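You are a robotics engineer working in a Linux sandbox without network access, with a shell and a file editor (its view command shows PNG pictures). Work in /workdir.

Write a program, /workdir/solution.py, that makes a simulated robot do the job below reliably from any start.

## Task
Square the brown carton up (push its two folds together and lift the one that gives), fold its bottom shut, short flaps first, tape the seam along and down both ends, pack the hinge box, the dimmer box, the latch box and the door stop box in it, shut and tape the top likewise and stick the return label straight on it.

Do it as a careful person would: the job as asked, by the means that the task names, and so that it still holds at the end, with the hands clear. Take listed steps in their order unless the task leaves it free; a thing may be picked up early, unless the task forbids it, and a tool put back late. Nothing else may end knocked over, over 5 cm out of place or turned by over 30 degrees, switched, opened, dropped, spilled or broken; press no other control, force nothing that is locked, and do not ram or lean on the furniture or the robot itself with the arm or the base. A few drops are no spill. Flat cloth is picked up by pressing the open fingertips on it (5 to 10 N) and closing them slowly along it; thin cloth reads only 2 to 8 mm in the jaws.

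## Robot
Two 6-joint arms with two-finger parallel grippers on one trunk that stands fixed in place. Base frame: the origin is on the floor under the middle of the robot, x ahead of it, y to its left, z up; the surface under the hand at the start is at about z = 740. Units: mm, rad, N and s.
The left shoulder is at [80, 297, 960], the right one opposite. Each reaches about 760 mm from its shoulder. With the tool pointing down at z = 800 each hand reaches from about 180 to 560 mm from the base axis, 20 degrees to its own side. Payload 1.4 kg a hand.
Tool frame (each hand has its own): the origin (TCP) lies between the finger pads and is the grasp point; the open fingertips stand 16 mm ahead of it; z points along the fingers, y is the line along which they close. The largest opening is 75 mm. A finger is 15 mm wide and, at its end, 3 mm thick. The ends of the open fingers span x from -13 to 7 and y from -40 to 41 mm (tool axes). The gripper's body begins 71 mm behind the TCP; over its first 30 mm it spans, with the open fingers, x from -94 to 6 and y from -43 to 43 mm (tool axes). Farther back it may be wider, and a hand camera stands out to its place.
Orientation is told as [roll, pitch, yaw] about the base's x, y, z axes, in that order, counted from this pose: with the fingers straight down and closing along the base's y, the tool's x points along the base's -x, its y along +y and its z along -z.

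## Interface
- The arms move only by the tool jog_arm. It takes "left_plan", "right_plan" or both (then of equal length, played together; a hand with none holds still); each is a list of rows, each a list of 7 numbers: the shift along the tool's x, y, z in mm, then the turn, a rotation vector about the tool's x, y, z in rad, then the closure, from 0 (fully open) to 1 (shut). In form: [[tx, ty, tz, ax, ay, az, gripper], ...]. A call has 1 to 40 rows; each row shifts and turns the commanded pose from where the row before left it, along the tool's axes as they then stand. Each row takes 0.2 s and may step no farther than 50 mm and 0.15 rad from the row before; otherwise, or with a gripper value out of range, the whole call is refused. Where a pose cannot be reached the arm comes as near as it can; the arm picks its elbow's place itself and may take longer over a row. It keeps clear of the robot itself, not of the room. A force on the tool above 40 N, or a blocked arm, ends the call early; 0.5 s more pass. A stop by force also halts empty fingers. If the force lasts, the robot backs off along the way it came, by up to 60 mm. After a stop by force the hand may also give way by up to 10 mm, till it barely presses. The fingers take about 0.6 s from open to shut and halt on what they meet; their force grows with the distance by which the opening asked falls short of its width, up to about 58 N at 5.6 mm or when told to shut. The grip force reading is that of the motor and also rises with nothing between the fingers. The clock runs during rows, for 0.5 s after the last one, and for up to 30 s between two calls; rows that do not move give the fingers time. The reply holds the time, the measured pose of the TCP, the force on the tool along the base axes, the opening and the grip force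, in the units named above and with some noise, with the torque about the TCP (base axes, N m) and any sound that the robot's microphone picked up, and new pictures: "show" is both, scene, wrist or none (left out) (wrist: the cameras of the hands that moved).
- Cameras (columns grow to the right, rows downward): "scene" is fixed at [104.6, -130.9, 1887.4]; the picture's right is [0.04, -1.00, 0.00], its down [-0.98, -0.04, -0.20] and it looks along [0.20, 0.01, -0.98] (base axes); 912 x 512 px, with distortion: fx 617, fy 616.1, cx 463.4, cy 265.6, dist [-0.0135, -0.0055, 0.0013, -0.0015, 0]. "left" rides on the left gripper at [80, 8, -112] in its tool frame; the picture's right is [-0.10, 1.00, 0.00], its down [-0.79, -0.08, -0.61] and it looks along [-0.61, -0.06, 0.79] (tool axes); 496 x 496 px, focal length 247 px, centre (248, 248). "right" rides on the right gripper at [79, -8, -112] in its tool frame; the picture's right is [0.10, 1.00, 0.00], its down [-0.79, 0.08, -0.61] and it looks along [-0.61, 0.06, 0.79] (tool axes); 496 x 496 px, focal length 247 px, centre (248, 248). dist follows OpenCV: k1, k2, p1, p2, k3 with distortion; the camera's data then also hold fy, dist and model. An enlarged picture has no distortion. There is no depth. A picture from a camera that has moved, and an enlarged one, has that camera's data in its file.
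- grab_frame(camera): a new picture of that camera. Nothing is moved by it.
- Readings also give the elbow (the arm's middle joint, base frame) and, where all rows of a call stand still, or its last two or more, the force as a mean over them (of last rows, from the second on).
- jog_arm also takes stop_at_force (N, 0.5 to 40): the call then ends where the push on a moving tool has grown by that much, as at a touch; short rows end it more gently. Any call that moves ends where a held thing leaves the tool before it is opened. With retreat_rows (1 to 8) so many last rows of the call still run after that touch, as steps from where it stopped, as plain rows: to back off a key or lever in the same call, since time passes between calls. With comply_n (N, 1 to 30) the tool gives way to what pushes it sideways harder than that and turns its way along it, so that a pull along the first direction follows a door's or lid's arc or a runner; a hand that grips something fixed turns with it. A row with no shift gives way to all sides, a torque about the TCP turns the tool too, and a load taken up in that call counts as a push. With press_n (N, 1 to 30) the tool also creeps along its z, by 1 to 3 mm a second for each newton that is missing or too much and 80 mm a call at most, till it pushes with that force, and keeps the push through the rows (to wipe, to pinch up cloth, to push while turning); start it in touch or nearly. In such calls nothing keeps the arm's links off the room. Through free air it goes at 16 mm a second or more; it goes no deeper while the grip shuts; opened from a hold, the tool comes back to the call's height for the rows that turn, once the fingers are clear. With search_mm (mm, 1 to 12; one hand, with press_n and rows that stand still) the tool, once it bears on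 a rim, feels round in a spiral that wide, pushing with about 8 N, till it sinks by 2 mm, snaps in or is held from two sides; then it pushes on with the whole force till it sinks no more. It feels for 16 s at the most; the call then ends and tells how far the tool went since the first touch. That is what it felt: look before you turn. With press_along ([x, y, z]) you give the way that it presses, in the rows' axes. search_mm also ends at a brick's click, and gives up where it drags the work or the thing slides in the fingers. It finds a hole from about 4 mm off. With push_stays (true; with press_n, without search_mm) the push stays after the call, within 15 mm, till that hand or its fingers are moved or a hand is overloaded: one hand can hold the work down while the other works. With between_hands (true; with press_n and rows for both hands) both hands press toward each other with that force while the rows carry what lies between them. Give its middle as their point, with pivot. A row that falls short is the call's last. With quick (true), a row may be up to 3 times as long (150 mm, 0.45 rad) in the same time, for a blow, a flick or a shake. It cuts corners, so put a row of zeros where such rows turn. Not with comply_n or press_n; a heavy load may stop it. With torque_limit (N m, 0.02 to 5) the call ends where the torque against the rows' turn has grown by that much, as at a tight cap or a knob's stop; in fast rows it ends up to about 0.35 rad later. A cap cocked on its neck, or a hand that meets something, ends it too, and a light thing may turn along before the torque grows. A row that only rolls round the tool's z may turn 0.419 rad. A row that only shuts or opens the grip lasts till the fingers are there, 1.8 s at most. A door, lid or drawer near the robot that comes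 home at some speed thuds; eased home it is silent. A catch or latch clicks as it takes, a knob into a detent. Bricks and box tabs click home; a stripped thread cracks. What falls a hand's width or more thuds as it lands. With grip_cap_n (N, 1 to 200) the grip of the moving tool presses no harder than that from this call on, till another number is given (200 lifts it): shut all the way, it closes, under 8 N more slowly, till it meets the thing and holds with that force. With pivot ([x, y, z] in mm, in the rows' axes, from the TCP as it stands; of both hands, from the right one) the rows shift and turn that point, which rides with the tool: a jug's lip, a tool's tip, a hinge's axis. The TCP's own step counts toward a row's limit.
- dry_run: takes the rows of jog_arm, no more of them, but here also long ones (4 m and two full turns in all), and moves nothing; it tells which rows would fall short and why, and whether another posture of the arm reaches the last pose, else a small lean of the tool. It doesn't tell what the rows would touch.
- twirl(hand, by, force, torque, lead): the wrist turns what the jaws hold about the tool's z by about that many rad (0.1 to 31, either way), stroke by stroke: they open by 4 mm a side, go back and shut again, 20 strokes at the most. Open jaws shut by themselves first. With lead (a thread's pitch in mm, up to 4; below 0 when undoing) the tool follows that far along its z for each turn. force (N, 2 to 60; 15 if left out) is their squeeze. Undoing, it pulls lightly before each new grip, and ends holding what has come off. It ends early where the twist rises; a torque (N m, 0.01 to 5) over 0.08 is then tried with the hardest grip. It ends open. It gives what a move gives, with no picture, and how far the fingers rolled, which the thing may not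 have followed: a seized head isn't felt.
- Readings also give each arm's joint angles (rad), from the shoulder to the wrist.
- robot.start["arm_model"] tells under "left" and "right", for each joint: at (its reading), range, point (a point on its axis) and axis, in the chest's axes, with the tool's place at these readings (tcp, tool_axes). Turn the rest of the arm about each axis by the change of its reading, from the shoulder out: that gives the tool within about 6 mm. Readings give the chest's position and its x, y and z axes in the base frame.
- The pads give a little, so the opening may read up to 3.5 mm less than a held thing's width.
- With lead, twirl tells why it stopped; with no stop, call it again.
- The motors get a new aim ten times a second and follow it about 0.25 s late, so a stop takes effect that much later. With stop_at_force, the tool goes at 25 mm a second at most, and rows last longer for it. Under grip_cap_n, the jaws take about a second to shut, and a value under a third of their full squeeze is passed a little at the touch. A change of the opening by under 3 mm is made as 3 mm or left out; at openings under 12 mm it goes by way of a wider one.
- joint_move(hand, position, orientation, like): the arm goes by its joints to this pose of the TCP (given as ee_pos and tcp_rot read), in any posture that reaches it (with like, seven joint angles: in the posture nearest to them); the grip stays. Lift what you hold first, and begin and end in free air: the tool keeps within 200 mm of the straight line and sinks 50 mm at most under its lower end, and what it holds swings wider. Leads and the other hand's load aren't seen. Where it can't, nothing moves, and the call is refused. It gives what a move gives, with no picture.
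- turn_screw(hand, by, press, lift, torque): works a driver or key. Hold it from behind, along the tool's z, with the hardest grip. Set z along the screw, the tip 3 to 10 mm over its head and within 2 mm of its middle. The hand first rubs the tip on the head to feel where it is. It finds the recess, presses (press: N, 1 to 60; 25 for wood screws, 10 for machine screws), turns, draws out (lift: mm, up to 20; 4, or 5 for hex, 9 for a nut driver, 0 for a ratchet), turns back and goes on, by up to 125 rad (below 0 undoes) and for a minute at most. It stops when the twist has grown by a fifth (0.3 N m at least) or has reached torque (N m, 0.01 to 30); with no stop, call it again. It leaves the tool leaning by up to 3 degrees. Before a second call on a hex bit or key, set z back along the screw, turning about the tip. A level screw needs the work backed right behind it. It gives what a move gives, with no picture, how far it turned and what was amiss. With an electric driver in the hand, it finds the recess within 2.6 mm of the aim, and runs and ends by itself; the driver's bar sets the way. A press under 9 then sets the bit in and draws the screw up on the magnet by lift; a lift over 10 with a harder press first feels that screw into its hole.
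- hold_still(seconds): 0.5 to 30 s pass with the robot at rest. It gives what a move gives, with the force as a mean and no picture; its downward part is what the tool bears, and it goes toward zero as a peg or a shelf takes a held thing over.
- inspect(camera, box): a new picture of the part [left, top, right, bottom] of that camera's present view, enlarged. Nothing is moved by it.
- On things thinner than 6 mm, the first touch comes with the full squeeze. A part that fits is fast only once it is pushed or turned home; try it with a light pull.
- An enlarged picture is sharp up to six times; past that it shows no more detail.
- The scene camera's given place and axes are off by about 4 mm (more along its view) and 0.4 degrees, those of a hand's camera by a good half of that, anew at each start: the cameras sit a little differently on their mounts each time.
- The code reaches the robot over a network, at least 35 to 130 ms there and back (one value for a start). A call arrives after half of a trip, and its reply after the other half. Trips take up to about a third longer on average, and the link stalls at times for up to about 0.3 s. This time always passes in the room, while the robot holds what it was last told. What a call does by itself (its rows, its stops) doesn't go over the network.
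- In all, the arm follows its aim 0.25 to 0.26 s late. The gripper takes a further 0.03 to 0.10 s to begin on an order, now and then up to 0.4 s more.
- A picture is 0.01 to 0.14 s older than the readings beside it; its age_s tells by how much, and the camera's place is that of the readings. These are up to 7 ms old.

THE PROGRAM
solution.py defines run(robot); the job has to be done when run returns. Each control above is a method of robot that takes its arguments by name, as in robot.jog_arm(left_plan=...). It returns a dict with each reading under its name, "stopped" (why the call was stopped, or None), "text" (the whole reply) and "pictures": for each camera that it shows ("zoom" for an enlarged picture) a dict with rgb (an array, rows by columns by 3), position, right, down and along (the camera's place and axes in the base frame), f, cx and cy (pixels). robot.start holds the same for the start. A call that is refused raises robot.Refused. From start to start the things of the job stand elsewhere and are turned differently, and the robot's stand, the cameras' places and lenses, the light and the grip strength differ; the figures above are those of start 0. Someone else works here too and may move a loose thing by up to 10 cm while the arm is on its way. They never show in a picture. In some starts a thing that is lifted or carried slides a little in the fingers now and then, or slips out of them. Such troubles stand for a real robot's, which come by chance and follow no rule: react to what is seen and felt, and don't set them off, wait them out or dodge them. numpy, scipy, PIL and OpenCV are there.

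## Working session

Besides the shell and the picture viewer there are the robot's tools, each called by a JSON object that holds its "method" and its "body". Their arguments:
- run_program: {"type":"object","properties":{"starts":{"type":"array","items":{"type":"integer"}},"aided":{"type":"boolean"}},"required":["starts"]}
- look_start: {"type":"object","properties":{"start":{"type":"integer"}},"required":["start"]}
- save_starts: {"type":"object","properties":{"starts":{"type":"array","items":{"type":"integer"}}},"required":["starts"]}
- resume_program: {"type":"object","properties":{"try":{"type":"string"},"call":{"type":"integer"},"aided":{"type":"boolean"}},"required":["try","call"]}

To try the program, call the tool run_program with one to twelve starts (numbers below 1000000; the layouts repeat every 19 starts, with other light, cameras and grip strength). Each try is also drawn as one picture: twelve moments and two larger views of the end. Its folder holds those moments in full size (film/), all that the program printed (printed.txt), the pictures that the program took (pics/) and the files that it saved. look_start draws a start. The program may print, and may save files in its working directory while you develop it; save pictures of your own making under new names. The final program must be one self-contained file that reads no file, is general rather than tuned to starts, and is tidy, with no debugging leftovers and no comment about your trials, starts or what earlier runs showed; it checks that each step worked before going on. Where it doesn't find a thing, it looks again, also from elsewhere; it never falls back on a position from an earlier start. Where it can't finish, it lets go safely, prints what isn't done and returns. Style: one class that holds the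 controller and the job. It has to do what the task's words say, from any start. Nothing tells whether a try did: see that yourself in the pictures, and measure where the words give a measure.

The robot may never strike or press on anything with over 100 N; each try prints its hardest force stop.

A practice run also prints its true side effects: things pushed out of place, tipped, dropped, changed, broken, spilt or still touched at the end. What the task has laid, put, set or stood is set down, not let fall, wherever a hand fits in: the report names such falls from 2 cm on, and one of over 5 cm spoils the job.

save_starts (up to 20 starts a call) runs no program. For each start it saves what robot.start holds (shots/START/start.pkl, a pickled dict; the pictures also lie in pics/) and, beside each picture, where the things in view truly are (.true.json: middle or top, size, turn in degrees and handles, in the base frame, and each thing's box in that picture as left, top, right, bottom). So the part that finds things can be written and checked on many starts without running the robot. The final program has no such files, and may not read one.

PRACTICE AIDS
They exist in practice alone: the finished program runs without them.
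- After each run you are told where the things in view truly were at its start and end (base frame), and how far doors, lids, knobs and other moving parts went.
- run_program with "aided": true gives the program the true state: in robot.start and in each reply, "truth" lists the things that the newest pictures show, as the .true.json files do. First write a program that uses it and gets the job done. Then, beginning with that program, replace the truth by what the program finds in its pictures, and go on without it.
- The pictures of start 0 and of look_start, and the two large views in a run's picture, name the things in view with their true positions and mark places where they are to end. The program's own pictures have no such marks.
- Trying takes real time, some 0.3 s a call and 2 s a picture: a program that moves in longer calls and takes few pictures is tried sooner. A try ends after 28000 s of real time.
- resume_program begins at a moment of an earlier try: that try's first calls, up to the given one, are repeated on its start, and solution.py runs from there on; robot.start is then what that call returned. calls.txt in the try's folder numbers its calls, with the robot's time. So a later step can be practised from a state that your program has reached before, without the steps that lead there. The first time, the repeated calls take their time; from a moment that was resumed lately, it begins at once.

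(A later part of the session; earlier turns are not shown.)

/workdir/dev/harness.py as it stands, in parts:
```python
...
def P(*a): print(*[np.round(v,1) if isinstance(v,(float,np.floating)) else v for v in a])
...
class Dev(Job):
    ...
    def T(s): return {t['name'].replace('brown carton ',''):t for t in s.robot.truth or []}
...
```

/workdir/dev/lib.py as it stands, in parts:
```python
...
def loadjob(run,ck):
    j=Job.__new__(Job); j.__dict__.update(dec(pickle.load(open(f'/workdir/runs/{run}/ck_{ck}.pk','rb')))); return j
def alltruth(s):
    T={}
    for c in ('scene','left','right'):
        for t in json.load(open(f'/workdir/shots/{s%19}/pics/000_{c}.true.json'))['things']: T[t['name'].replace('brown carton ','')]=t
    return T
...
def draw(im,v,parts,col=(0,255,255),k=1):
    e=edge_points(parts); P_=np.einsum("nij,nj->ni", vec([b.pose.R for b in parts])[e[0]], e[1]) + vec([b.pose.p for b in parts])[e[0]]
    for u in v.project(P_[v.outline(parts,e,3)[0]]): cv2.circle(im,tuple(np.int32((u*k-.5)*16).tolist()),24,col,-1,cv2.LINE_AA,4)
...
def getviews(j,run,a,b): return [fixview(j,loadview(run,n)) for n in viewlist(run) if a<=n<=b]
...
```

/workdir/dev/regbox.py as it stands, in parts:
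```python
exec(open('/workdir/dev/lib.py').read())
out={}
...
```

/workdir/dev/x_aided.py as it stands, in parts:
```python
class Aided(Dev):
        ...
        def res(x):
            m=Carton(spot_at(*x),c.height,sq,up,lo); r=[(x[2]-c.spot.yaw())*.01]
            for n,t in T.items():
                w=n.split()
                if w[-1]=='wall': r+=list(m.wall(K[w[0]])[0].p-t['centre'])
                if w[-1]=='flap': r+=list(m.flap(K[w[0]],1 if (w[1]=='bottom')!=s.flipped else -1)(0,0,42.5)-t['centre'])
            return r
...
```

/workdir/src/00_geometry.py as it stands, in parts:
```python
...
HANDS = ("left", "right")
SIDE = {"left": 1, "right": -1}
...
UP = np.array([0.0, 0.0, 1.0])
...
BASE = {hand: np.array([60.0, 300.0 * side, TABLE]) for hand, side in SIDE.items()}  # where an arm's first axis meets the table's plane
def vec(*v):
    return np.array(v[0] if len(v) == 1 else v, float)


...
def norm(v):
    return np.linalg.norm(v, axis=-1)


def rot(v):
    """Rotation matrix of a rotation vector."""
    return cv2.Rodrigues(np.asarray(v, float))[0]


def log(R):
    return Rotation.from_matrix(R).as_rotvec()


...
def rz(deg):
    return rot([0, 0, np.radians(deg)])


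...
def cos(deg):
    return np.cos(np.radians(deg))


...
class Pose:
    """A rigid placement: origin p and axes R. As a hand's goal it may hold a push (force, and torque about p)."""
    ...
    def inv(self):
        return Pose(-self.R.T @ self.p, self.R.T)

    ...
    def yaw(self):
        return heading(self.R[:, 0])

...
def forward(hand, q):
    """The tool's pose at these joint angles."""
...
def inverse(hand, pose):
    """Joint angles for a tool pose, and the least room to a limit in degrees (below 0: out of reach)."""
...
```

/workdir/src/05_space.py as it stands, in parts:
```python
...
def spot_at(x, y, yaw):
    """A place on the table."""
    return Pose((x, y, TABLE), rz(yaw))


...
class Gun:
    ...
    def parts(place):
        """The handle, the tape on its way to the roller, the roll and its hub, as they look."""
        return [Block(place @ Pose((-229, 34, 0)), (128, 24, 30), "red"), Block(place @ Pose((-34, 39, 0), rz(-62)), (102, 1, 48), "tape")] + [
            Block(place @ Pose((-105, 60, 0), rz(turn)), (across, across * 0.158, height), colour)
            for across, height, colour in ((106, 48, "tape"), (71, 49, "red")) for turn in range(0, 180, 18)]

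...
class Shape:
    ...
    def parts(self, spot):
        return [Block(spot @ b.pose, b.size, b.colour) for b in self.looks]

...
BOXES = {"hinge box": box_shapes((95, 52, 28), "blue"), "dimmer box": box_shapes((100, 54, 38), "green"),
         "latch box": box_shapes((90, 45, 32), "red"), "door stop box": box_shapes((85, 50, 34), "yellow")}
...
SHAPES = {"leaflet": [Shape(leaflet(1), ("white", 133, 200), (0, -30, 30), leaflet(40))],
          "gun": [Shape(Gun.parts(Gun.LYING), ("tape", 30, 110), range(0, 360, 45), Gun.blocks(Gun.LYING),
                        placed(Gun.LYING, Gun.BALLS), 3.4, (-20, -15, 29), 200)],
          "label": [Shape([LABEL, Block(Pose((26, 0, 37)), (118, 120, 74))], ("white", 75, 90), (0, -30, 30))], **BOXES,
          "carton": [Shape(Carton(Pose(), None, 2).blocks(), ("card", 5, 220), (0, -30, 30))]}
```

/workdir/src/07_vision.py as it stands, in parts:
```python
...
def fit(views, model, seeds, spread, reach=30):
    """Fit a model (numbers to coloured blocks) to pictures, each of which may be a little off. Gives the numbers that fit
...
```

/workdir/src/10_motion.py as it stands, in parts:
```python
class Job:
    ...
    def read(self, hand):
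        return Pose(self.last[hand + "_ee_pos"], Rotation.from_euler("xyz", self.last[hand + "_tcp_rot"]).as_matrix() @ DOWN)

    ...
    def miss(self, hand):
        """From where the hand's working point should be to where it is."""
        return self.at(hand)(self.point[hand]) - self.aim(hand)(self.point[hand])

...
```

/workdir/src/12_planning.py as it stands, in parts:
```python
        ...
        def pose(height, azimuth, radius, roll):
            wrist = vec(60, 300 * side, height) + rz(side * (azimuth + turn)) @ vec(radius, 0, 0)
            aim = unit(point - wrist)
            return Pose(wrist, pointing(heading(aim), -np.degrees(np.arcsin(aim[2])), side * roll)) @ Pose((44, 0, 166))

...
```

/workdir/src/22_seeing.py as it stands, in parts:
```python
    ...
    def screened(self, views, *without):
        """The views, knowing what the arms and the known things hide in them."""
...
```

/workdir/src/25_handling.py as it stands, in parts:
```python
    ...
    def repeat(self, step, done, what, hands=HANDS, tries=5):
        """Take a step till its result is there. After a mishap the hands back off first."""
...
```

```bash
cd /workdir && cat > dev/cal_x.py <<'E'
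exec(open('/workdir/dev/lib.py').read())
D=pickle.load(open('/workdir/dev/matches.pk','rb'))
def solve(L,camfn,spread0,play=np.r_[[0.0015]*3,[0.5]*3],x0=None):
    d=D[L]; 
    if 'V' not in d:
        d['j']=loadjob(d['run'],'found'); d['V']=getviews(d['j'],d['run'],0,d['j'].ncall)[:23 if L==18 else 15]
        for v in d['V']:
            if v.name!='scene': v.q=inverse(v.name,v.told@d['j'].mount[v.name].inv())[0]
    j,views=d['j'],d['V']; first,second,rays_a,rays_b=d['f'],d['s'],d['ra'],d['rb']; n=len(views); m=len(spread0)
    spread=np.r_[spread0,np.ravel([play*(0.02 if v.name=='scene' else 1) for v in views])]
    cameras=lambda x:[camfn(j,v,x) for v in views]
    x=np.zeros(len(spread))
    for scale in [0.06]*2+[0.025]*2+[0.01]*2+[0.004]*2+[0.002]*4:
        chain=np.c_[np.zeros((6*n,m)),np.eye(6*n)]
        moved=[cameras(x+np.eye(len(x))[k]*spread*0.01) for k in range(m)]; poses=cameras(x)
        for k in range(m): chain[:,k]=np.ravel([np.r_[log(b.R@a.R.T),b.p-a.p] for a,b in zip(poses,moved[k])])/(0.01*spread[k])
        own=x[m:].reshape(n,6)
        R=vec([rot(d[:3])@pose.R for d,pose in zip(own,poses)]); P=vec([pose.p for pose in poses])+own[:,3:]
        a,b=np.einsum("nij,nj->ni",R[first],rays_a),np.einsum("nij,nj->ni",R[second],rays_b)
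        length=norm(P[second]-P[first])[:,None]; t=(P[second]-P[first])/length; normal=np.cross(a,b); miss=(normal*t).sum(1)
        lever=np.hypot(norm(np.cross(b,t)),norm(np.cross(t,a)))+1e-6
        weight=(lever>0.2)/(1+(miss/lever/scale)**2)/(lever*scale*2)
        slide=(normal-t*miss[:,None])/length
        values=np.c_[np.cross(a,np.cross(b,t)),-slide,np.cross(b,np.cross(t,a)),slide]*weight[:,None]
        columns=np.c_[6*first[:,None]+np.arange(6),6*second[:,None]+np.arange(6)]
        J=sparse.csr_matrix((values.ravel(),(np.repeat(np.arange(len(miss)),12),columns.ravel())),shape=(len(miss),6*n))
        x-=np.linalg.solve(chain.T@(J.T@J).toarray()@chain+np.diag(spread**-2.0),chain.T@(J.T@(miss*weight))+x/spread**2)
    return x[:m],(x[m:]/spread[m:]),np.median(abs(miss/lever))*1000,[Pose(p,r) for p,r in zip(P,R)]
lens=np.r_[[0.005]*3,[2.0]*3]
PE=lambda x:Pose(x[3:6],rot(x[:3]))
E
cat > /tmp/b.py <<'E'
exec(open('/workdir/dev/cal_x.py').read())
def cam(j,v,x):
    if v.name=='scene': return v.told@PE(x[30:36])
    y=x[15*(v.name=='right'):]
    return (forward(v.name,v.q+y[:6])+y[12:15])@j.mount[v.name]@PE(y[6:12])
np.set_printoptions(suppress=True,linewidth=200)
out={}
for L in range(19):
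    o=[]
    for sh in (.01,15):
        arm=np.r_[np.radians([1.5,.6,.6,2.5,2.5,3.]),lens,[sh]*3]
        x,own,med,_=solve(L,cam,np.r_[arm,arm,[.007]*3,[4.]*3]); o+=['%.0f %.2f'%((own**2).sum(),med)]
    out[L]=x
    print(L,*o,*[str(np.degrees(x[k:k+6]).round(1))+str(x[k+12:k+15].round(0)) for k in (0,15)],np.degrees(x[30:33]).round(1),x[33:].round(0),flush=True)
pickle.dump(out,open('/tmp/x.pk','wb'))
E
python3 /tmp/b.py
```

```text
0 12 0.60 9 0.59 [-0.6  0.2  0.3  2.2 -2.2  0.9][ 1.  1. -4.] [-0.6 -0.2  0.2  2.2 -1.4  0.6][-1.  1. -8.] [-0.4 -0.   0. ] [ 0. -0. -1.]
1 9 0.67 9 0.63 [ 0.2 -0.1 -0.2 -3.5  0.1 -2.4][-18. -10.   1.] [0.2 0.2 0.2 1.6 1.6 0.2][ 5. -6.  2.] [-0.1 -0.   0.3] [ 0. -1.  1.]
2 18 0.64 17 0.63 [ 0.2  0.   0.   0.9 -0.2  2.4][-0.  2. -9.] [-0.1  0.   0.2  1.1 -0.5  0.7][ 1.  1. -6.] [ 0.  -0.5  0.4] [ 0. -1. -1.]
3 7 0.73 5 0.74 [0.5 0.1 0.4 2.9 2.  4.1][2. 0. 7.] [-0.6  0.5  0.2  0.8 -2.7  0.4][-4. -3.  7.] [-0.4  0.4 -0.4] [-0.  1.  1.]
4 12 0.68 9 0.67 [ 0.   0.3 -0.1 -0.8  0.2 -6.1][-5. -5.  4.] [ 0.2  0.2 -0.2  0.2  1.6 -3.4][-4.  4. -1.] [-0.2 -0.5  0.2] [ 0. -0.  0.]
5 10 0.62 9 0.62 [-0.1 -0.1  0.2  0.6 -0.6  0.6][ 4. -2. -1.] [-0.1 -0.1  0.2 -0.7  0.1  1. ][-3. -5.  1.] [-0.1  0.1 -0.1] [-0.  0. -0.]
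6 13 0.62 10 0.60 [ 0.4  0.2  0.  -1.   0.9  1.4][-10.   1.   2.] [ 0.2  0.2  0.2  2.7  0.9 -1.7][ 6.  3. -3.] [-0.2  0.   0.1] [ 0.  0. -0.]
7 9 0.60 10 0.59 [-0.4  0.   0.2  3.1 -1.   0. ][ 9.  2. -9.] [-0.   0.2 -0.1  0.7 -0.1  2.1][-1. -1. -7.] [-0.2 -0.   0. ] [ 0.  0. -1.]
8 11 0.58 7 0.58 [-0.5  0.2  0.2 -0.7 -1.  -2.2][-8.  2.  4.] [-0.8  0.5  0.  -0.3 -3.3  4.5][-6. -4.  6.] [-0.3 -0.4  0.1] [-0. -1.  1.]
9 14 0.72 10 0.70 [-0.5  0.2  0.3  3.8 -0.7  3.8][ 7.  4. 12.] [-0.  -0.   0.1  4.6 -0.5 -6.9][14.  8.  4.] [ 0.1 -0.6  0.3] [-1.  2.  0.]
10 12 0.65 11 0.64 [ 0.3  0.3 -0.1  1.   1.3 -1.6][-5. -5.  4.] [ 0.5  0.  -0.3 -1.2  1.6  3.1][-15.   2.   2.] [-0.5  0.2 -0. ] [ 1. -1.  1.]
11 11 0.56 10 0.55 [ 0.1 -0.4  0.2  1.8 -0.  -0.1][  9.  -4. -13.] [ 0.2 -0.1 -0.  -1.6  0.6 -2. ][-6. -1. -9.] [-0.1  0.4 -0.1] [-0. -0. -2.]
12 7 0.69 7 0.67 [ 0.3  0.4 -0.2 -1.4  1.   3.1][-9. -1.  1.] [0.4 0.1 0.3 1.1 0.9 2.5][ 4. -2. -1.] [ 0.2  0.3 -0.2] [-0.  0. -0.]
13 7 0.70 6 0.68 [ 0.6  0.2 -0.1 -0.7  0.2  0.4][-11.   4.  -5.] [-0.7  0.3  0.1  1.4 -0.6 -2.7][-5.  4. -2.] [-0.   0.  -0.2] [-1. -1.  0.]
14 11 0.62 9 0.59 [-0.   0.  -0.1 -4.4 -0.5  4.5][-24.  -8.   6.] [0.4 0.3 0.3 2.8 1.4 1.8][  6. -12.   5.] [-0.3  0.3  0.3] [ 1. -0.  2.]
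15 14 0.70 10 0.69 [ 0.1  0.5 -0.1  0.8  0.7  2.1][ -3. -10.  12.] [-0.   0.1  0.1  2.5  0.6 -2.6][ 7. -2.  5.] [-0.4 -0.2  0.3] [-0.  0.  1.]
16 15 0.62 10 0.62 [0.1 0.3 0.4 1.1 0.3 1.8][ 5. -2.  2.] [-0.   0.1 -0.2  4.1 -0.8  0.5][14. -2. -3.] [ 0.1 -0.5  0.3] [-1. -0. -0.]
17 19 0.67 12 0.68 [-0.2  0.3  0.1  1.4  0.4 -0.6][ 5. -4.  7.] [ 0.6 -0.4  0.1 -2.6  1.6  0. ][-7. -1. -2.] [-0.3  0.1 -0.1] [-0.  0.  0.]
18 39 0.84 39 0.80 [-0.5 -0.2 -0.2 -4.1 -1.3  0.8][-27.  -3.  -8.] [-0.   1.4  0.2  2.3  1.7  2.2][6. 2. 3.] [-0.1  0.6 -0.2] [-1. -1.  0.]
```

```bash
cd /workdir && sed -i 's/    return x\[:m\],(x\[m:\]\/spread\[m:\]),np.median(abs(miss\/lever))\*1000,/    solve.cost=(((lever>.2)*(miss\/lever\/scale)**2\/(1+(miss\/lever\/scale)**2)).sum()\/4,((x\/spread)[:m]**2).sum(),((x\/spread)[m:]**2).sum())\n&/' dev/cal_x.py && cat > /tmp/b.py <<'E'
exec(open('/workdir/dev/cal_x.py').read())
np.set_printoptions(suppress=True,linewidth=200)
def mk(H):
    def cam(j,v,x):
        if v.name=='scene': return v.told@PE(x[30:36])
        y=x[15*(v.name=='right'):]; T=forward(v.name,v.q+y[:6])
        if H=='shift': T=T+y[12:15]
        if H=='tcp': T=Pose(forward(v.name,v.q+y[:6]*(1,1,1,0,1,1)+np.eye(6)[3]*y[12]/1500).p,T.R)
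        return T@j.mount[v.name]@PE(y[6:12])
    return cam
for L in (1,9,14,16,17,18):
    print(L)
    for H,pri in (('none',[1.5,.6,.6]),('none',[3,3,3]),('shift',[.5,.5,.5]),('tcp',[.5,.5,.5])):
        arm=np.r_[np.radians([*pri,3,2.5,3.]),lens,[15]*3]
        x,own,med,_=solve(L,mk(H),np.r_[arm,arm,[.007]*3,[4.]*3])
        print('  %5s'%H,np.round(solve.cost),round(sum(solve.cost)),*[str(np.degrees(x[k:k+6]).round(1))+str(x[k+9:k+15].round(0)) for k in (0,15)],np.degrees(x[30:33]).round(1),x[33:].round(0),flush=True)
E
python3 /tmp/b.py
```

```text
1
   none [389.  27.   9.] 425 [ 2.1 -0.2  0.1 -3.7  0.1 -2.4][ 0.  0. -5.  0.  0.  0.] [-1.5  0.3 -0.3  1.9  1.6  0.3][1. 1. 1. 0. 0. 0.] [-0.   0.7  1.2] [-2.  4. -1.]
   none [389.  24.   9.] 421 [ 2.1 -0.3  0.2 -3.7  0.1 -2.4][ 0.  0. -5.  0.  0.  0.] [-1.4  0.6 -0.8  2.1  1.6  0.3][1. 0. 1. 0. 0. 0.] [-0.   0.7  1.2] [-2.  3. -2.]
  shift [367.  12.   9.] 389 [ 0.2 -0.1 -0.1 -3.5  0.1 -2.4][  0.   0.  -4. -17. -10.   1.] [0.2 0.2 0.1 1.6 1.6 0.2][ 0.  0. -1.  5. -6.  2.] [-0.1 -0.   0.3] [ 0. -1.  1.]
    tcp [409.  50.  14.] 472 [ 1.5  0.1 -0.6 -3.4  0.1 -2.5][  0.   0.  -4. -57.   0.   0.] [-0.8  0.1 -0.1  2.1  1.5  0.4][ 1.  1.  2. 19.  0.  0.] [0.  0.6 1.1] [-4. -0.  1.]
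9
   none [422.  31.  14.] 466 [-0.1  0.1 -0.1  4.2 -0.7  3.9][ 1. -2. -3.  0.  0.  0.] [-0.2  0.4  0.1  4.3 -0.5 -6.9][0. 1. 2. 0. 0. 0.] [-0.1 -0.8  0.7] [-4.  8. -3.]
   none [422.  30.  13.] 466 [-0.1  0.2 -0.2  4.2 -0.7  3.9][ 1. -2. -3.  0.  0.  0.] [-0.2  0.5  0.   4.3 -0.6 -6.9][0. 1. 2. 0. 0. 0.] [-0.1 -0.8  0.7] [-4.  8. -3.]
  shift [419.  22.  10.] 450 [-0.3  0.2  0.2  3.8 -0.7  3.9][ 0. -2. -3.  9.  5. 12.] [-0.1 -0.   0.   4.7 -0.5 -6.9][-0.  1.  0. 14.  8.  4.] [ 0.1 -0.6  0.4] [-1.  2. -0.]
    tcp [433.  79.  19.] 531 [-0.3  0.   1.1  3.1 -0.7  3.9][ 1. -2. -4. 66.  0.  0.] [-0.3  0.2  1.4  3.4 -0.5 -7. ][ 0.  0.  1. 59.  0.  0.] [-0.2 -0.8  0.7] [-2.  9. -4.]
14
   none [511.  36.  10.] 557 [ 2.5 -0.2  0.1 -4.4 -0.5  4.5][ 1.  0. -4.  0.  0.  0.] [-2.3  0.3  0.2  2.9  1.4  1.7][1. 0. 0. 0. 0. 0.] [-0.3  0.7  1.5] [-1.  4.  1.]
   none [511.  31.  10.] 553 [ 2.6 -0.2  0.3 -4.5 -0.5  4.6][ 1.  0. -4.  0.  0.  0.] [-2.3  0.3  0.4  2.7  1.4  1.7][1. 0. 0. 0. 0. 0.] [-0.4  0.7  1.6] [-1.  4.  1.]
  shift [482.  17.  10.] 508 [ 0.1  0.  -0.1 -4.4 -0.5  4.5][  0.  -0.  -4. -22.  -8.   6.] [0.3 0.3 0.2 2.9 1.4 1.7][  1.   0.  -1.   7. -12.   4.] [-0.3  0.3  0.4] [ 1. -0.  2.]
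    tcp [542.  88.  20.] 650 [ 2.   0.2 -0.7 -4.1 -0.5  4.5][  1.   1.  -3. -72.   0.   0.] [-1.6 -0.1  0.5  2.9  1.4  1.8][ 1. -0.  1. 46.  0.  0.] [-0.3  0.7  1.4] [-1.  3.  2.]
16
   none [522.  21.  15.] 558 [0.8 0.1 0.3 1.4 0.4 1.8][-1. -0. -1.  0.  0.  0.] [-0.7  0.3 -0.   3.8 -0.7  0.5][-1.  1. -2.  0.  0.  0.] [ 0.1 -0.6  0.9] [-10.   3.  -4.]
   none [521.  20.  16.] 557 [0.8 0.1 0.4 1.3 0.4 1.8][-1. -0. -1.  0.  0.  0.] [-0.6  0.4 -0.1  3.8 -0.7  0.5][-1.  2. -2.  0.  0.  0.] [ 0.1 -0.6  0.9] [-10.   3.  -4.]
  shift [514.  12.  10.] 537 [0.  0.3 0.3 1.2 0.3 1.8][-1. -1. -0.  4. -3.  2.] [ 0.   0.1 -0.2  4.1 -0.8  0.5][-2.  1. -4. 14. -2. -3.] [ 0.1 -0.5  0.3] [-1. -0.  0.]
    tcp [528.  44.  18.] 590 [0.5 0.3 0.7 0.8 0.4 1.7][-1.  0. -1. 27.  0.  0.] [-0.5 -0.   1.   3.2 -0.8  0.5][-1.  2. -3. 58.  0.  0.] [ 0.1 -0.6  0.8] [-8.  3. -4.]
17
   none [435.  31.  19.] 484 [-1.1  0.4 -0.7  2.1  0.4 -0.4][-2. -3. -4.  0.  0.  0.] [ 1.8 -0.3  0.9 -3.3  1.6  0. ][0. 2. 4. 0. 0. 0.] [-0.5 -0.1 -1. ] [-0.  6. -3.]
   none [436.  24.  16.] 476 [-1.   0.6 -1.1  2.3  0.4 -0.4][-2. -3. -4.  0.  0.  0.] [ 1.6 -0.6  1.6 -3.9  1.6 -0. ][-0.  2.  3.  0.  0.  0.] [-0.5 -0.  -0.9] [-1.  6. -2.]
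  shift [433.  18.  12.] 464 [-0.   0.3  0.1  1.4  0.4 -0.6][-1. -2. -5.  5. -4.  7.] [ 0.4 -0.3  0.1 -2.6  1.6 -0. ][  0.   2.   4. -10.  -0.  -2.] [-0.3  0.2  0.1] [-0.  0.  0.]
    tcp [441.  47.  31.] 519 [-0.8 -0.1 -0.2  2.1  0.4 -0.4][-2. -3. -5. 32.  0.  0.] [ 1.3  0.4 -0.1 -3.1  1.5 -0.1][  0.   2.   4. -47.   0.   0.] [-0.4 -0.  -0.8] [-1.  5. -2.]
18
   none [865.  63.  40.] 968 [ 2.  -0.2  1.  -5.  -1.2  0.6][ 1. -2. -2.  0.  0.  0.] [-2.1  1.5 -0.3  2.7  1.7  2.2][-1.  1.  2.  0.  0.  0.] [-0.1  1.6  1.6] [-3. -4.  2.]
   none [848.  52.  43.] 944 [ 2.  -0.6  2.5 -6.2 -1.2  0.7][ 1. -0. -3.  0.  0.  0.] [-2.1  1.6 -0.5  2.8  1.7  2.2][-0.  1.  2.  0.  0.  0.] [-0.1  1.6  1.6] [-3. -4.  1.]
  shift [815.  27.  41.] 882 [-0.3 -0.2 -0.1 -4.1 -1.3  0.9][  1.  -0.  -1. -26.  -2.  -9.] [-0.1  1.4  0.2  2.3  1.7  2.2][-1.  1.  2.  5.  2.  3.] [-0.1  0.7 -0.1] [-1. -1.  0.]
    tcp [901.  56.  41.] 998 [ 1.4  0.7 -0.1 -4.8 -1.2  0.5][  2.  -2.   0. -27.   0.   0.] [-0.7  1.2  0.5  2.2  1.7  2.2][-1.  1.  2. 49.  0.  0.] [-0.3  1.3  0.4] [-3. -3.  1.]
```

```bash
cd /workdir && cat > /tmp/b.py <<'E'
exec(open('/workdir/dev/cal_x.py').read())
np.set_printoptions(suppress=True,linewidth=200)
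def mk(H,S):
    ref={h:np.delete(S['arm_model'][h]['at'] if H=='at' else S[h+'_joint angles'],2) for h in HANDS}
    def cam(j,v,x):
        if v.name=='scene': return v.told@PE(x[30:36])
        h=v.name; y=x[15*(h=='right'):]; T=forward(h,v.q+y[:6])
        if H=='shift': T=T+y[12:15]
        if H=='link1': T=T+rot([0,0,-SIDE[h]*v.q[0]])@y[12:15]
        if H in('at','start'): T=T+(forward(h,ref[h]).p-forward(h,ref[h]+y[:6]).p)
        return T@j.mount[h]@PE(y[6:12])
    return cam
for L in (1,9,14,16,17,18):
    S=pickle.load(open(f'/workdir/shots/{L}/start.pkl','rb')); print(L,S['arm_model']['right']['at'],S['right_joint angles'],S['left_joint angles'])
    for H in 'shift link1 at start'.split():
        arm=np.r_[np.radians([.5,.5,.5,3,2.5,3.]),lens,[15]*3]
        x,own,med,_=solve(L,mk(H,S),np.r_[arm,arm,[.007]*3,[4.]*3])
        print('  %5s'%H,np.round(solve.cost),round(sum(solve.cost)),*[str(np.degrees(x[k:k+6]).round(1))+str(x[k+9:k+15].round(0)) for k in (0,15)],np.degrees(x[30:33]).round(1),x[33:].round(0),flush=True)
E
python3 /tmp/b.py
```

```text
1 [0.86184, 0.48171, 0.0, 1.31737, 1.34321, 1.56783, 0.8601] [0.862, 0.482, 0.0, 1.318, 1.344, 1.567, 0.86] [0.051, -0.045, 0.0, 1.688, 1.515, 1.576, 0.052]
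  shift [367.  12.   9.] 389 [ 0.2 -0.1 -0.1 -3.5  0.1 -2.4][  0.   0.  -4. -17. -10.   1.] [0.2 0.2 0.1 1.6 1.6 0.2][ 0.  0. -1.  5. -6.  2.] [-0.1 -0.   0.3] [ 0. -1.  1.]
  link1 [392.  35.  10.] 437 [ 1.3 -0.1  0.1 -3.9  0.1 -2.6][ 1.  1. -6. -2. -0.  0.] [-0.8  0.3 -0.   1.8  1.6  0.4][ 1. -0.  2.  5.  0.  6.] [0.1 0.6 1. ] [-4.  0.  0.]
     at [382.  18.  12.] 411 [ 0.4 -0.   0.1 -3.8  0.1 -2.5][ 0.  0. -5.  0.  0.  0.] [-0.1  0.5  0.1  1.3  1.6  0.3][-0.  1.  1.  0.  0.  0.] [0.  0.  0.5] [-4. -4.  5.]
  start [382.  18.  12.] 411 [ 0.4 -0.   0.1 -3.8  0.1 -2.5][ 0.  0. -5.  0.  0.  0.] [-0.1  0.5  0.1  1.3  1.6  0.3][-0.  1.  1.  0.  0.  0.] [0.  0.  0.5] [-4. -4.  5.]
9 [0.84474, 0.4468, 0.0, 1.36537, 1.32296, 1.57464, 0.85294] [0.845, 0.447, 0.0, 1.365, 1.323, 1.574, 0.853] [0.012, 0.091, 0.0, 1.817, 1.227, 1.564, 0.014]
  shift [419.  22.  10.] 450 [-0.3  0.2  0.2  3.8 -0.7  3.9][ 0. -2. -3.  9.  5. 12.] [-0.1 -0.   0.   4.7 -0.5 -6.9][-0.  1.  0. 14.  8.  4.] [ 0.1 -0.6  0.4] [-1.  2. -0.]
  link1 [422.  28.  10.] 460 [-0.1  0.3  0.2  3.8 -0.7  3.9][ 0. -1. -3. -1.  0.  9.] [-0.1 -0.  -0.   4.9 -0.5 -6.8][1. 0. 2. 3. 1. 4.] [-0.  -0.8  0.6] [-4.  6. -4.]
     at [447.  44.  20.] 512 [-0.   0.   0.6  3.6 -0.7  3.8][ 1. -0. -5.  0.  0.  0.] [-1.1  0.4 -0.1  4.5 -0.5 -6.8][-1. -0.  3.  0.  0.  0.] [-0.1 -0.4  1. ] [-5.  1. 11.]
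  start [447.  44.  20.] 512 [-0.   0.   0.6  3.6 -0.7  3.8][ 1. -0. -5.  0.  0.  0.] [-1.1  0.4 -0.1  4.5 -0.5 -6.8][-1. -0.  3.  0.  0.  0.] [-0.1 -0.4  1. ] [-5.  1. 11.]
14 [0.87232, 0.50353, 0.0, 1.28352, 1.35368, 1.56451, 0.8704] [0.873, 0.504, 0.0, 1.283, 1.354, 1.564, 0.871] [-0.131, 0.304, 0.0, 1.567, 1.286, 1.573, -0.138]
  shift [482.  17.  10.] 508 [ 0.1  0.  -0.1 -4.4 -0.5  4.5][  0.  -0.  -4. -22.  -8.   6.] [0.3 0.3 0.2 2.9 1.4 1.7][  1.   0.  -1.   7. -12.   4.] [-0.3  0.3  0.4] [ 1. -0.  2.]
  link1 [517.  54.  11.] 582 [ 1.8  0.2  0.3 -5.  -0.5  4.3][ 1.  1. -5. -4. -0. 12.] [-1.6  0.2  0.1  3.2  1.5  1.9][ 1. -1.  2.  3.  1. 11.] [-0.1  0.7  1.2] [-1.  1.  1.]
     at [508.  20.  12.] 540 [ 0.4 -0.2  0.3 -4.6 -0.5  4.5][ 1.  1. -4.  0.  0.  0.] [-0.4  0.4  0.3  2.7  1.4  1.8][ 0.  0. -0.  0.  0.  0.] [-0.2  0.2  0.6] [-1. -3.  8.]
  start [508.  20.  12.] 540 [ 0.4 -0.2  0.3 -4.6 -0.5  4.5][ 1.  1. -4.  0.  0.  0.] [-0.4  0.4  0.3  2.7  1.4  1.8][ 0.  0. -0.  0.  0.  0.] [-0.2  0.2  0.6] [-1. -3.  8.]
16 [0.85155, 0.45885, 0.0, 1.34914, 1.32977, 1.56382, 0.8491] [0.852, 0.459, 0.0, 1.349, 1.33, 1.564, 0.85] [0.108, 0.012, 0.0, 1.662, 1.468, 1.574, 0.108]
  shift [514.  12.  10.] 537 [0.  0.3 0.3 1.2 0.3 1.8][-1. -1. -0.  4. -3.  2.] [ 0.   0.1 -0.2  4.1 -0.8  0.5][-2.  1. -4. 14. -2. -3.] [ 0.1 -0.5  0.3] [-1. -0.  0.]
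  link1 [521.  18.  11.] 551 [0.4 0.5 0.4 0.8 0.3 1.8][-1.  0. -1. -3.  0.  1.] [-0.3 -0.1 -0.2  4.4 -0.7  0.6][-1.  1. -1.  3.  0. -4.] [ 0.1 -0.7  0.7] [-7.  2. -3.]
     at [527.  23.  15.] 565 [0.2 0.1 0.8 0.9 0.4 1.8][-0.  0. -0.  0.  0.  0.] [-0.6  0.1 -0.2  4.  -0.7  0.6][-2.  2. -2.  0.  0.  0.] [ 0.1 -0.6  0.7] [-5. -5.  8.]
  start [527.  23.  15.] 565 [0.2 0.1 0.8 0.9 0.4 1.8][-0.  0. -0.  0.  0.  0.] [-0.6  0.1 -0.2  4.  -0.7  0.6][-2.  2. -2.  0.  0.  0.] [ 0.1 -0.6  0.7] [-5. -5.  8.]
17 [0.7573, 0.27419, 0.0, 1.45107, 1.42052, 1.57656, 0.75468] [0.757, 0.274, 0.0, 1.45, 1.421, 1.576, 0.754] [-0.035, 0.19, 0.0, 1.531, 1.421, 1.574, -0.04]
  shift [433.  18.  12.] 464 [-0.   0.3  0.1  1.4  0.4 -0.6][-1. -2. -5.  5. -4.  7.] [ 0.4 -0.3  0.1 -2.6  1.6 -0. ][  0.   2.   4. -10.  -0.  -2.] [-0.3  0.2  0.1] [-0.  0.  0.]
  link1 [441.  22.  14.] 478 [-0.6  0.1 -0.1  1.9  0.4 -0.4][-2. -4. -3.  3. -0.  6.] [ 1.2  0.1 -0.  -3.   1.5 -0.1][ 0.  2.  2. -4. -0. -3.] [-0.4  0.  -0.6] [-1.  4. -2.]
     at [437.  30.  26.] 493 [-0.1  0.3 -0.1  1.4  0.4 -0.5][-1. -2. -7.  0.  0.  0.] [ 0.8 -0.2 -0.2 -2.4  1.5  0. ][ 1. -0.  6.  0.  0.  0.] [-0.3  0.2 -0.2] [-2.  2. -3.]
  start [437.  30.  26.] 493 [-0.1  0.3 -0.1  1.4  0.4 -0.5][-1. -2. -7.  0.  0.  0.] [ 0.8 -0.2 -0.2 -2.4  1.5  0. ][ 1. -0.  6.  0.  0.  0.] [-0.3  0.2 -0.2] [-2.  2. -3.]
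18 [-0.00192, 0.07418, 0.0, 1.82876, 1.23901, 1.56661, -0.00192] [-0.002, 0.075, 0.0, 1.829, 1.239, 1.567, -0.002] [-0.152, 0.122, 0.0, 1.775, 1.241, 1.583, -0.148]
  shift [815.  27.  41.] 882 [-0.3 -0.2 -0.1 -4.1 -1.3  0.9][  1.  -0.  -1. -26.  -2.  -9.] [-0.1  1.4  0.2  2.3  1.7  2.2][-1.  1.  2.  5.  2.  3.] [-0.1  0.7 -0.1] [-1. -1.  0.]
  link1 [868.  51.  44.] 963 [ 1.4 -0.1 -0.1 -4.4 -1.3  0.7][  2.  -1.  -3.  -9.  -1. -15.] [-1.1  1.4  0.1  2.4  1.7  2.3][-0.  1.  2.  0. -1.  1.] [-0.2  1.3  0.8] [-2. -3.  1.]
     at [829.  31.  38.] 897 [-0.3  0.1 -0.4 -4.  -1.3  0.5][-0. -1.  0.  0.  0.  0.] [-0.5  1.3  0.3  2.3  1.7  2.2][-1.  2.  2.  0.  0.  0.] [-0.   0.7  0.2] [-6. -4.  1.]
  start [829.  31.  38.] 897 [-0.3  0.1 -0.4 -4.  -1.3  0.5][-0. -1.  0.  0.  0.  0.] [-0.5  1.3  0.3  2.3  1.7  2.2][-1.  2.  2.  0.  0.  0.] [-0.   0.7  0.2] [-6. -4.  1.]
```

```bash
cd /workdir && cat > /tmp/b.py <<'E'
exec(open('/workdir/dev/cal_x.py').read())
np.set_printoptions(suppress=True,linewidth=220)
def mk(H):
    def cam(j,v,x):
        if v.name=='scene': return v.told@PE(x[36:42])
        h=v.name; y=x[18*(h=='right'):]; q=v.q+y[:6]; e=y[15:18]
        if H=='sag': 
            r=norm((forward(h,q).p-BASE[h])[:2])/400; q=q+vec(0,e[0]*r,e[1]*np.cos(q[1]+q[2]-np.pi/2),e[2]*np.cos(q[1]+q[2]+q[3]-np.pi/2),0,0)
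        if H=='gain': q=q*(1+np.r_[e,0,0,0])
        if H=='gain2': q=q*(1+np.r_[0,0,0,e])
        T=forward(h,q)+y[12:15]
        if H=='tilt': T=Pose(BASE[h]+220*UP,rot(e*(1,1,0)))@Pose(-BASE[h]-220*UP)@T
        return T@j.mount[h]@PE(y[6:12])
    return cam
for L in (2,9,17,18):
    print(L)
    for H in 'shift tilt sag gain gain2'.split():
        arm=np.r_[np.radians([.5,.5,.5,3,2.5,3.]),lens,[15]*3,[.02]*3]
        x,own,med,_=solve(L,mk(H),np.r_[arm,arm,[.007]*3,[4.]*3])
        print('  %5s'%H,np.round(solve.cost),round(sum(solve.cost)),*[str(np.degrees(x[k:k+4]).round(1))+str(x[k+12:k+15].round(0))+str(np.degrees(x[k+15:k+18]).round(1)) for k in (0,18)],np.degrees(x[36:39]).round(1),x[39:].round(0),flush=True)
        if L==18 and H=='shift': print(own.reshape(-1,6).round(1).T)
E
python3 /tmp/b.py
```

```text
2
  shift [481.  13.  17.] 511 [0.1 0.  0.  0.9][-1.  2. -9.][0. 0. 0.] [-0.1  0.   0.1  1.2][ 0.  0. -7.][0. 0. 0.] [ 0.  -0.5  0.4] [ 0. -1. -1.]
   tilt [479.  12.  16.] 507 [ 0.1 -0.   0.   0.9][  3.   1. -11.][-0.1 -0.3  0. ] [-0.   0.1  0.2  1.1][ 4. -1. -8.][-0.1 -0.6  0. ] [ 0.1 -0.2  0.1] [-0. -1. -1.]
    sag [481.  12.  14.] 506 [ 0.1 -0.1  0.1  0.7][-2.  3. -8.][ 0.2 -0.   0.4] [-0.1 -0.   0.1  1.2][ 0.  0. -7.][ 0.2 -0.1  0.1] [ 0.  -0.6  0.4] [ 0. -1. -1.]
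   gain [481.  12.  15.] 508 [0.1 0.1 0.1 1. ][-2.  1. -9.][-0.1 -0.2 -0.1] [-0.1  0.2  0.   0.8][ 0.  0. -5.][-0.1  0.   0.2] [ 0.  -0.5  0.3] [ 0. -1. -1.]
  gain2 [480.  12.  12.] 504 [ 0.   0.  -0.1  1.7][-2.  2. -7.][-0.6 -0.4 -0. ] [-0.1  0.1  0.1  1.4][-0.  1. -7.][-0.2 -0.1 -0. ] [ 0.1 -0.6  0.5] [ 0. -1. -1.]
9
  shift [419.  22.  10.] 450 [-0.3  0.2  0.2  3.8][ 9.  5. 12.][0. 0. 0.] [-0.1 -0.   0.   4.7][14.  8.  4.][0. 0. 0.] [ 0.1 -0.6  0.4] [-1.  2. -0.]
   tilt [411.  20.   8.] 439 [-0.3  0.3  0.3  3.7][10.  3.  1.][-0.5 -0.7  0. ] [-0.1 -0.1  0.1  4.6][16.  4.  1.][-0.2 -0.2  0. ] [-0.1 -0.4  0.1] [-2.  1. -1.]
    sag [418.  21.   9.] 448 [-0.3  0.2  0.1  3.4][ 8.  4. 14.][0.1 0.5 0.2] [-0.1 -0.1  0.   4.5][14.  7.  5.][0.1 0.2 0.1] [ 0.1 -0.6  0.4] [-1.  2.  0.]
   gain [418.  21.   9.] 449 [-0.3  0.2  0.1  3.7][ 8.  4. 13.][ 0.  -0.1  0.1] [-0.1  0.2  0.   4.6][13.  8.  5.][-0.1 -0.1 -0. ] [ 0.1 -0.6  0.4] [-1.  2.  0.]
  gain2 [414.  22.   8.] 444 [-0.4  0.1  0.1  3.9][7. 7. 6.][-0.   0.1 -0.1] [-0.2  0.   0.1  4.9][14.  9.  3.][-0.1 -0.4 -0. ] [ 0.  -0.6  0.4] [-1.  2. -0.]
17
  shift [433.  18.  12.] 464 [-0.   0.3  0.1  1.4][ 5. -4.  7.][0. 0. 0.] [ 0.4 -0.3  0.1 -2.6][-10.  -0.  -2.][0. 0. 0.] [-0.3  0.2  0.1] [-0.  0.  0.]
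   tilt [417.  16.  11.] 444 [-0.   0.5  0.1  1.4][ 6. -5. -1.][-0.1 -1.   0. ] [ 0.3 -0.5  0.  -2.5][-7. -1.  1.][-0.2  0.1  0. ] [-0.1  0.1  0.1] [-0.  0. -0.]
    sag [432.  17.  12.] 461 [0.  0.4 0.  1.1][ 4. -4.  8.][-0.1  0.3  0.3] [ 0.4 -0.5  0.1 -2.2][-9. -0. -4.][ 0.2 -0.3 -0.2] [-0.3  0.2  0.1] [-0.  0.  0.]
   gain [430.  16.  12.] 458 [-0.   0.3 -0.   1.3][ 4. -3.  8.][ 0.  -0.2  0.1] [ 0.3 -0.2  0.1 -2.5][-10.   1.  -3.][-0.1  0.1 -0.1] [-0.4  0.2  0.1] [-0.  0.  0.]
  gain2 [429.  17.  10.] 456 [-0.   0.2  0.1  1.4][ 4. -5.  3.][-0.   0.  -0.2] [ 0.3 -0.2  0.  -2.6][-10.  -3.  -3.][-0.1 -0.3  0. ] [-0.4  0.2  0. ] [-1.  0. -0.]
18
  shift [815.  27.  41.] 882 [-0.3 -0.2 -0.1 -4.1][-26.  -2.  -9.][0. 0. 0.] [-0.1  1.4  0.2  2.3][5. 2. 3.][0. 0. 0.] [-0.1  0.7 -0.1] [-1. -1.  0.]
[[ 1.  -0.6 -1.  -0.1 -0.  -0.4  0.  -0.1 -1.9 -0.   1.  -0.5 -0.4 -0.1 -0.   0.8  0.2  0.9  0.1  0.1  0.8  0.2  0. ]
 [ 1.  -0.4  0.4 -0.2  0.4  0.4  0.4 -0.   0.4  0.1 -0.6  0.1  0.5 -0.4  0.  -0.4  0.7 -1.5 -0.  -0.1 -0.4 -0.3 -0. ]
 [-0.6 -0.1  1.3 -0.5 -0.3  0.9 -0.1  1.   0.9 -0.2  0.5  2.1 -2.   0.4 -0.   0.3 -1.5 -0.3 -0.2 -0.6 -0.7  0.2  0. ]
 [-0.3  0.2 -0.  -0.1  0.1 -0.2 -0.2  0.3  0.1  0.   0.9  0.3 -0.6  0.4 -0.  -0.1 -0.4  0.1 -0.4 -0.3 -0.   0.3  0. ]
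 [ 0.1 -0.1  0.3 -0.7 -0.1  0.2 -0.   0.3  0.1 -0.5  0.2  0.7 -0.6  0.2 -0.   0.6 -0.5 -0.1  0.1 -0.5  0.3  0.1  0. ]
 [-0.5  0.5 -0.1 -0.1 -0.1  0.2  0.  -0.1  0.7 -0.  -0.3  0.3  0.3  0.1 -0.  -0.  -0.9  0.4  0.   0.2 -0.5 -0.1  0. ]]
   tilt [732.  24.  25.] 780 [-0.5 -0.4 -0.1 -4. ][-18.   0.   2.][0.1 0.8 0. ] [0.1 1.4 0.4 2.3][ 6.  3. -2.][ 0.4 -1.3  0. ] [0.1 0.3 0.3] [-0. -1.  0.]
    sag [802.  27.  37.] 866 [-0.4 -0.7 -0.1 -3.4][-27.  -2. -11.][ 0.9 -0.7  0. ] [-0.1  0.7  0.   2.2][4. 3. 4.][ 0.7  0.5 -0.1] [-0.1  0.7 -0.1] [-1. -1.  0.]
   gain [797.  25.  36.] 858 [-0.3 -0.  -0.1 -2.8][-25.  -1. -15.][-0.1  0.4 -0.7] [-0.   1.   0.4  2.5][5. 1. 3.][0.2 0.5 0. ] [-0.1  0.8 -0.2] [-1. -1. -0.]
  gain2 [786.  33.  33.] 851 [-0.5 -0.3 -0.2 -2.3][-26.  -4.  -3.][-1.2 -1.1  0.1] [-0.1  1.4 -0.   2.8][2. 1. 1.][-0.2 -0.3 -0. ] [-0.3  0.9 -0.1] [-1. -1.  0.]
```

```bash
cd /workdir && cat > /tmp/b.py <<'E'
exec(open('/workdir/dev/cal_x.py').read())
np.set_printoptions(suppress=True,linewidth=220)
def cam(j,v,x):
    if v.name=='scene': return v.told@PE(x[36:42])
    h=v.name; y=x[18*(h=='right'):]; c=BASE[h]+vec(280,-60*SIDE[h],130)
    return Pose(c+y[12:15],rot(y[15:18]))@Pose(-c)@forward(h,v.q+y[:6])@j.mount[h]@PE(y[6:12])
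out={}
for L in range(int(sys.argv[1]),19,2):
    arm=np.r_[np.radians([.01,1,1,3,2.5,3.]),lens,[15]*3,[.02]*3]
    x,own,med,poses=solve(L,cam,np.r_[arm,arm,[.007]*3,[4.]*3])
    print('%2d'%L,np.round(solve.cost),*[str(np.degrees(x[k+1:k+6]).round(1))+str(x[k+12:k+15].round(0))+str(np.degrees(x[k+15:k+18]).round(1)) for k in (0,18)],np.degrees(x[36:39]).round(1),x[39:].round(0),flush=True)
    j,V=D[L]['j'],D[L]['V']; T=alltruth(L); res={}
    for v,p in zip(V,poses): v.pose=p
    for n in ['gun','label','carton','leaflet',*BOXES]:
        S=SHAPES[n][0]; s0=j.spots[n]
        y,sc=fit(j.screened(V,n),lambda x:S.parts(spot_at(*x[:3])+x[3]*UP),[(*s0.p[:2],s0.yaw(),0)],(40,40,30,20),35); res[n]=(y,sc)
    out[L]=(x,res)
pickle.dump(out,open('/tmp/x%s.pk'%sys.argv[1],'wb'))
E
export OMP_NUM_THREADS=1; python3 /tmp/b.py 0 >/tmp/o0 & python3 /tmp/b.py 1 >/tmp/o1; wait; cat /tmp/o0 /tmp/o1 | sort -n
```

```text
 0 [589.   8.   8.] [ 0.3  0.5  2.  -2.2  0.9][ 5.  2. -4.][-0.1 -0.7  0.6] [-0.4  0.2  2.3 -1.4  0.7][ 3. -3. -6.][-0.3 -0.1 -0.6] [-0.2 -0.  -0. ] [ 0.  0. -1.]
 1 [365.  11.   9.] [-0.1 -0.3 -3.4  0.1 -2.4][-16.  -9.   1.][ 0.1 -0.3 -0.1] [0.3 0.2 1.5 1.7 0.2][ 7. -4.  2.][ 0.  -0.6  0.3] [0.  0.1 0.1] [ 0. -1.  1.]
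 2 [479.  12.  16.] [-0.1  0.1  0.9 -0.2  2.4][ 4.  0. -9.][-0.2 -0.3 -0.1] [ 0.1  0.3  1.  -0.5  0.7][ 5. -1. -5.][-0.1 -0.6 -0.1] [ 0.1 -0.2  0.1] [-1. -1. -1.]
 3 [391.  10.   3.] [0.3 0.3 2.8 2.  4.1][ 7. -1.  7.][ 0.2 -0.7 -0.4] [ 0.6  0.2  0.8 -2.7  0.5][ 2. -6.  7.][-0.1 -0.5 -0.7] [-0.3  0.1 -0.2] [0. 1. 0.]
 4 [372.  12.   6.] [ 0.5 -0.2 -0.8  0.3 -6.1][-0. -7.  0.][-0.1 -1.2 -0.1] [ 0.1 -0.6  0.5  1.6 -3.4][-1.  3. -2.][-0.3 -0.3  0.2] [-0.1 -0.2  0.1] [-0. -0.  0.]
 5 [444.   6.   9.] [-0.1  0.4  0.5 -0.6  0.7][ 5. -1. -1.][ 0.1 -0.2  0.1] [-0.2  0.4 -0.8  0.1  1. ][-1. -4.  1.][ 0.  -0.3 -0.1] [-0.1  0.  -0. ] [-0.  0. -0.]
 6 [371.   7.   9.] [ 0.3  0.1 -1.2  0.9  1.4][-9. -1.  3.][ 0.  -0.4 -0.4] [-0.1  0.3  2.7  0.9 -1.8][ 8.  4. -3.][0.1 0.  0.1] [-0.1  0.   0. ] [ 0.  0. -0.]
 7 [369.  13.  10.] [-0.   0.3  3.1 -1.   0. ][  9.   1. -10.][-0.2 -0.1  0.4] [ 0.2 -0.2  0.8 -0.1  2.2][-1. -3. -6.][-0.2 -0.1 -0. ] [-0.1  0.1  0. ] [ 0.  0. -1.]
 8 [525.   9.   6.] [ 0.2  0.2 -0.7 -1.  -2.2][-4.  1.  4.][-0.1 -0.2  0.5] [ 0.6 -0.1 -0.2 -3.3  4.6][ -1. -11.   6.][-0.3 -0.7 -0.7] [-0.1 -0.2  0. ] [-1. -0.  1.]
 9 [411.  19.   8.] [ 0.2  0.6  3.5 -0.7  3.8][10.  2.  6.][-0.5 -0.7  0.4] [-0.2  0.4  4.5 -0.5 -7.1][16.  3.  2.][-0.2 -0.1 -0.1] [-0.2 -0.5  0.1] [-2.  1. -0.]
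10 [430.   9.   9.] [ 0.4 -0.1  0.9  1.3 -1.6][-2. -2.  6.][ 0.3 -0.7 -0.4] [ 0.1 -0.4 -1.2  1.6  3. ][-12.   9.   1.][ 0.6 -0.5  0.5] [-0.2  0.2 -0. ] [ 1. -0.  1.]
11 [488.   6.   9.] [-0.5  0.2  1.8 -0.  -0.1][ 12.  -2. -12.][ 0.2 -0.3 -0.2] [-0.  -0.1 -1.5  0.6 -2. ][ -4.   2. -10.][ 0.  -0.4  0.2] [-0.   0.2 -0. ] [ 0.  0. -2.]
12 [380.   8.   7.] [ 0.5 -0.2 -1.4  1.   3.1][-8. -1. -0.][ 0.1 -0.5 -0.3] [-0.   0.5  0.9  0.9  2.4][ 6.  1. -3.][ 0.3 -0.2  0.5] [ 0.1  0.1 -0. ] [-0. -0. -0.]
13 [422.   7.   7.] [ 0.1 -0.1 -0.7  0.2  0.4][-10.   1.  -4.][-0.1 -0.1 -0.5] [ 0.5  0.1  1.3 -0.6 -2.7][-2.  0. -2.][ 0.  -0.5 -0.6] [ 0.1 -0.1 -0.1] [-1. -1. -0.]
14 [479.  15.   8.] [-0.  -0.3 -4.3 -0.5  4.6][-22.  -5.   8.][ 0.3 -0.3  0.1] [0.4 0.3 2.8 1.4 1.8][ 8. -6.  6.][ 0.1 -0.7  0.5] [-0.2  0.3  0.2] [1. 0. 1.]
15 [445.  12.   8.] [ 0.7 -0.3  0.8  0.7  2.1][-2. -5. 10.][ 0.2 -0.9 -0.1] [ 0.1  0.   2.5  0.6 -2.7][9. 1. 4.][ 0.2 -0.2  0. ] [-0.2 -0.1  0.1] [-1.  1.  1.]
16 [512.  11.  10.] [0.3 0.5 1.  0.4 1.8][ 6. -2. -1.][-0.1 -0.8 -0.1] [ 0.1 -0.4  4.3 -0.8  0.5][16. -2. -5.][-0.1 -0.4  0. ] [ 0.  -0.4  0.1] [-2. -0. -0.]
17 [416.  15.  11.] [ 0.5  0.   1.4  0.4 -0.5][ 8. -5.  3.][-0.1 -1.   0.2] [-0.5  0.2 -2.6  1.6 -0. ][-6.  0.  0.][-0.1  0.1  0.5] [-0.2  0.1  0. ] [-0.  0.  0.]
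18 [732.  16.  24.] [-0.5 -0.2 -3.9 -1.4  0.4][-20.   4.  -2.][0.1 0.8 0.7] [1.5 0.3 2.2 1.7 2.2][9. 4. 5.][ 0.4 -1.3  0.3] [0.1 0.2 0.2] [-0. -1.  1.]
```

```bash
cd /workdir && cat > /tmp/b.py <<'E'
exec(open('/workdir/dev/cal_x.py').read())
np.set_printoptions(suppress=True,linewidth=220)
out={**pickle.load(open('/tmp/x0.pk','rb')),**pickle.load(open('/tmp/x1.pk','rb'))}
def kabsch(A,B,w=None):
    R=Rotation.align_vectors(B-B.mean(0),A-A.mean(0))[0].as_matrix(); return Pose(B.mean(0)-R@A.mean(0),R)
rows=[]; resid=[]
bias=np.zeros((7,3))
for it in range(2):
  rows=[];resid=[]
  for L in range(19):
    x,res=out[L]; T=alltruth(L); A=[];B=[]
    for n,m in [(b,b) for b in BOXES]+[('label','return label'),('leaflet','leaflet'),('carton','brown carton')]:
        y=res[n][0]; A.append([y[0],y[1],740+y[3]]); B.append([*T[m]['centre'][:2],740])
    A=vec(A);B=vec(B); Rz=rz(T['leaflet']['yaw']+90); A=A-bias@Rz.T; G=kabsch(A,B); resid.append((G(A)-B)@Rz)
    for h,k in (('left',0),('right',18)):
        y=x[k:]; c=BASE[h]+vec(280,-60*SIDE[h],130); M=G@Pose(c+y[12:15],rot(y[15:18]))
        rows.append((L,h,y[:6],M.p-c,log(M.R),y[6:12]))
  bias+=np.median(resid,0)
print(bias.round(1),np.std(resid,0).round(1))
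for r in rows: print(r[0],r[1][0],np.degrees(r[2][1:]).round(1),r[3].round(0),np.degrees(r[4]).round(1),r[5][3:].round(0))
pickle.dump(rows,open('/tmp/rows.pk','wb'))
for h in HANDS:
    X=vec([np.r_[np.degrees(r[2][1:]),1] for r in rows if r[1]==h and r[0]<18]); Y=vec([np.r_[r[3],np.degrees(r[4])] for r in rows if r[1]==h and r[0]<18])
    C=np.linalg.lstsq(X,Y,rcond=None)[0]; print(h,'\n',C.round(2),'\nres',(Y-X@C).std(0).round(2),'raw',Y.std(0).round(2), X.std(0).round(2))
E
python3 /tmp/b.py
```

```text
Traceback (most recent call last):
  File "/tmp/b.py", line 13, in <module>
    y=res[n][0]; A.append([y[0],y[1],740+y[3]]); B.append([*T[m]['centre'][:2],740])
                                                            ~^^^
KeyError: 'leaflet'
```

```bash
cd /workdir && sed -i "s/T=alltruth(L); A=\[\];B=\[\]/T=alltruth(L); A=[];B=[]\n    if not all(k in T for k in [*BOXES,'return label','leaflet','brown carton']): print('skip',L); continue/" /tmp/b.py && python3 /tmp/b.py
```

```text
skip 0
skip 1
skip 2
skip 3
skip 4
skip 5
skip 6
skip 7
skip 8
skip 9
skip 10
skip 11
skip 12
skip 13
skip 14
skip 15
skip 16
skip 17
skip 0
skip 1
skip 2
skip 3
skip 4
skip 5
skip 6
skip 7
skip 8
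skip 9
skip 10
skip 11
skip 12
skip 13
skip 14
skip 15
skip 16
skip 17
[[  1.7  -2.5   0.5]
 [  2.2   0.2  -1.3]
 [  1.2  -0.3   0.1]
 [  5.3   0.7  -1.5]
 [  4.4   0.8  -0.9]
 [-18.2   2.    2. ]
 [  3.4  -0.8   1. ]] [[0. 0. 0.]
 [0. 0. 0.]
 [0. 0. 0.]
 [0. 0. 0.]
 [0. 0. 0.]
 [0. 0. 0.]
 [0. 0. 0.]]
18 l [-0.5 -0.2 -3.9 -1.4  0.4] [-18.   1.  -2.] [0.2 0.  1. ] [-0. -1. -1.]
18 r [1.5 0.3 2.2 1.7 2.2] [13.  1.  5.] [ 0.5 -2.1  0.6] [-0.  2.  3.]Traceback (most recent call last):
  File "/tmp/b.py", line 25, in <module>
    C=np.linalg.lstsq(X,Y,rcond=None)[0]; print(h,'\n',C.round(2),'\nres',(Y-X@C).std(0).round(2),'raw',Y.std(0).round(2), X.std(0).round(2))
      ~~~~~~~~~~~~~~~^^^^^^^^^^^^^^^^
    _assert_2d(a, b)
    ~~~~~~~~~~^^^^^^
    raise LinAlgError('%d-dimensional array given. Array must be '
            'two-dimensional' % a.ndim)
numpy.linalg.LinAlgError: 1-dimensional array given. Array must be two-dimensional
```

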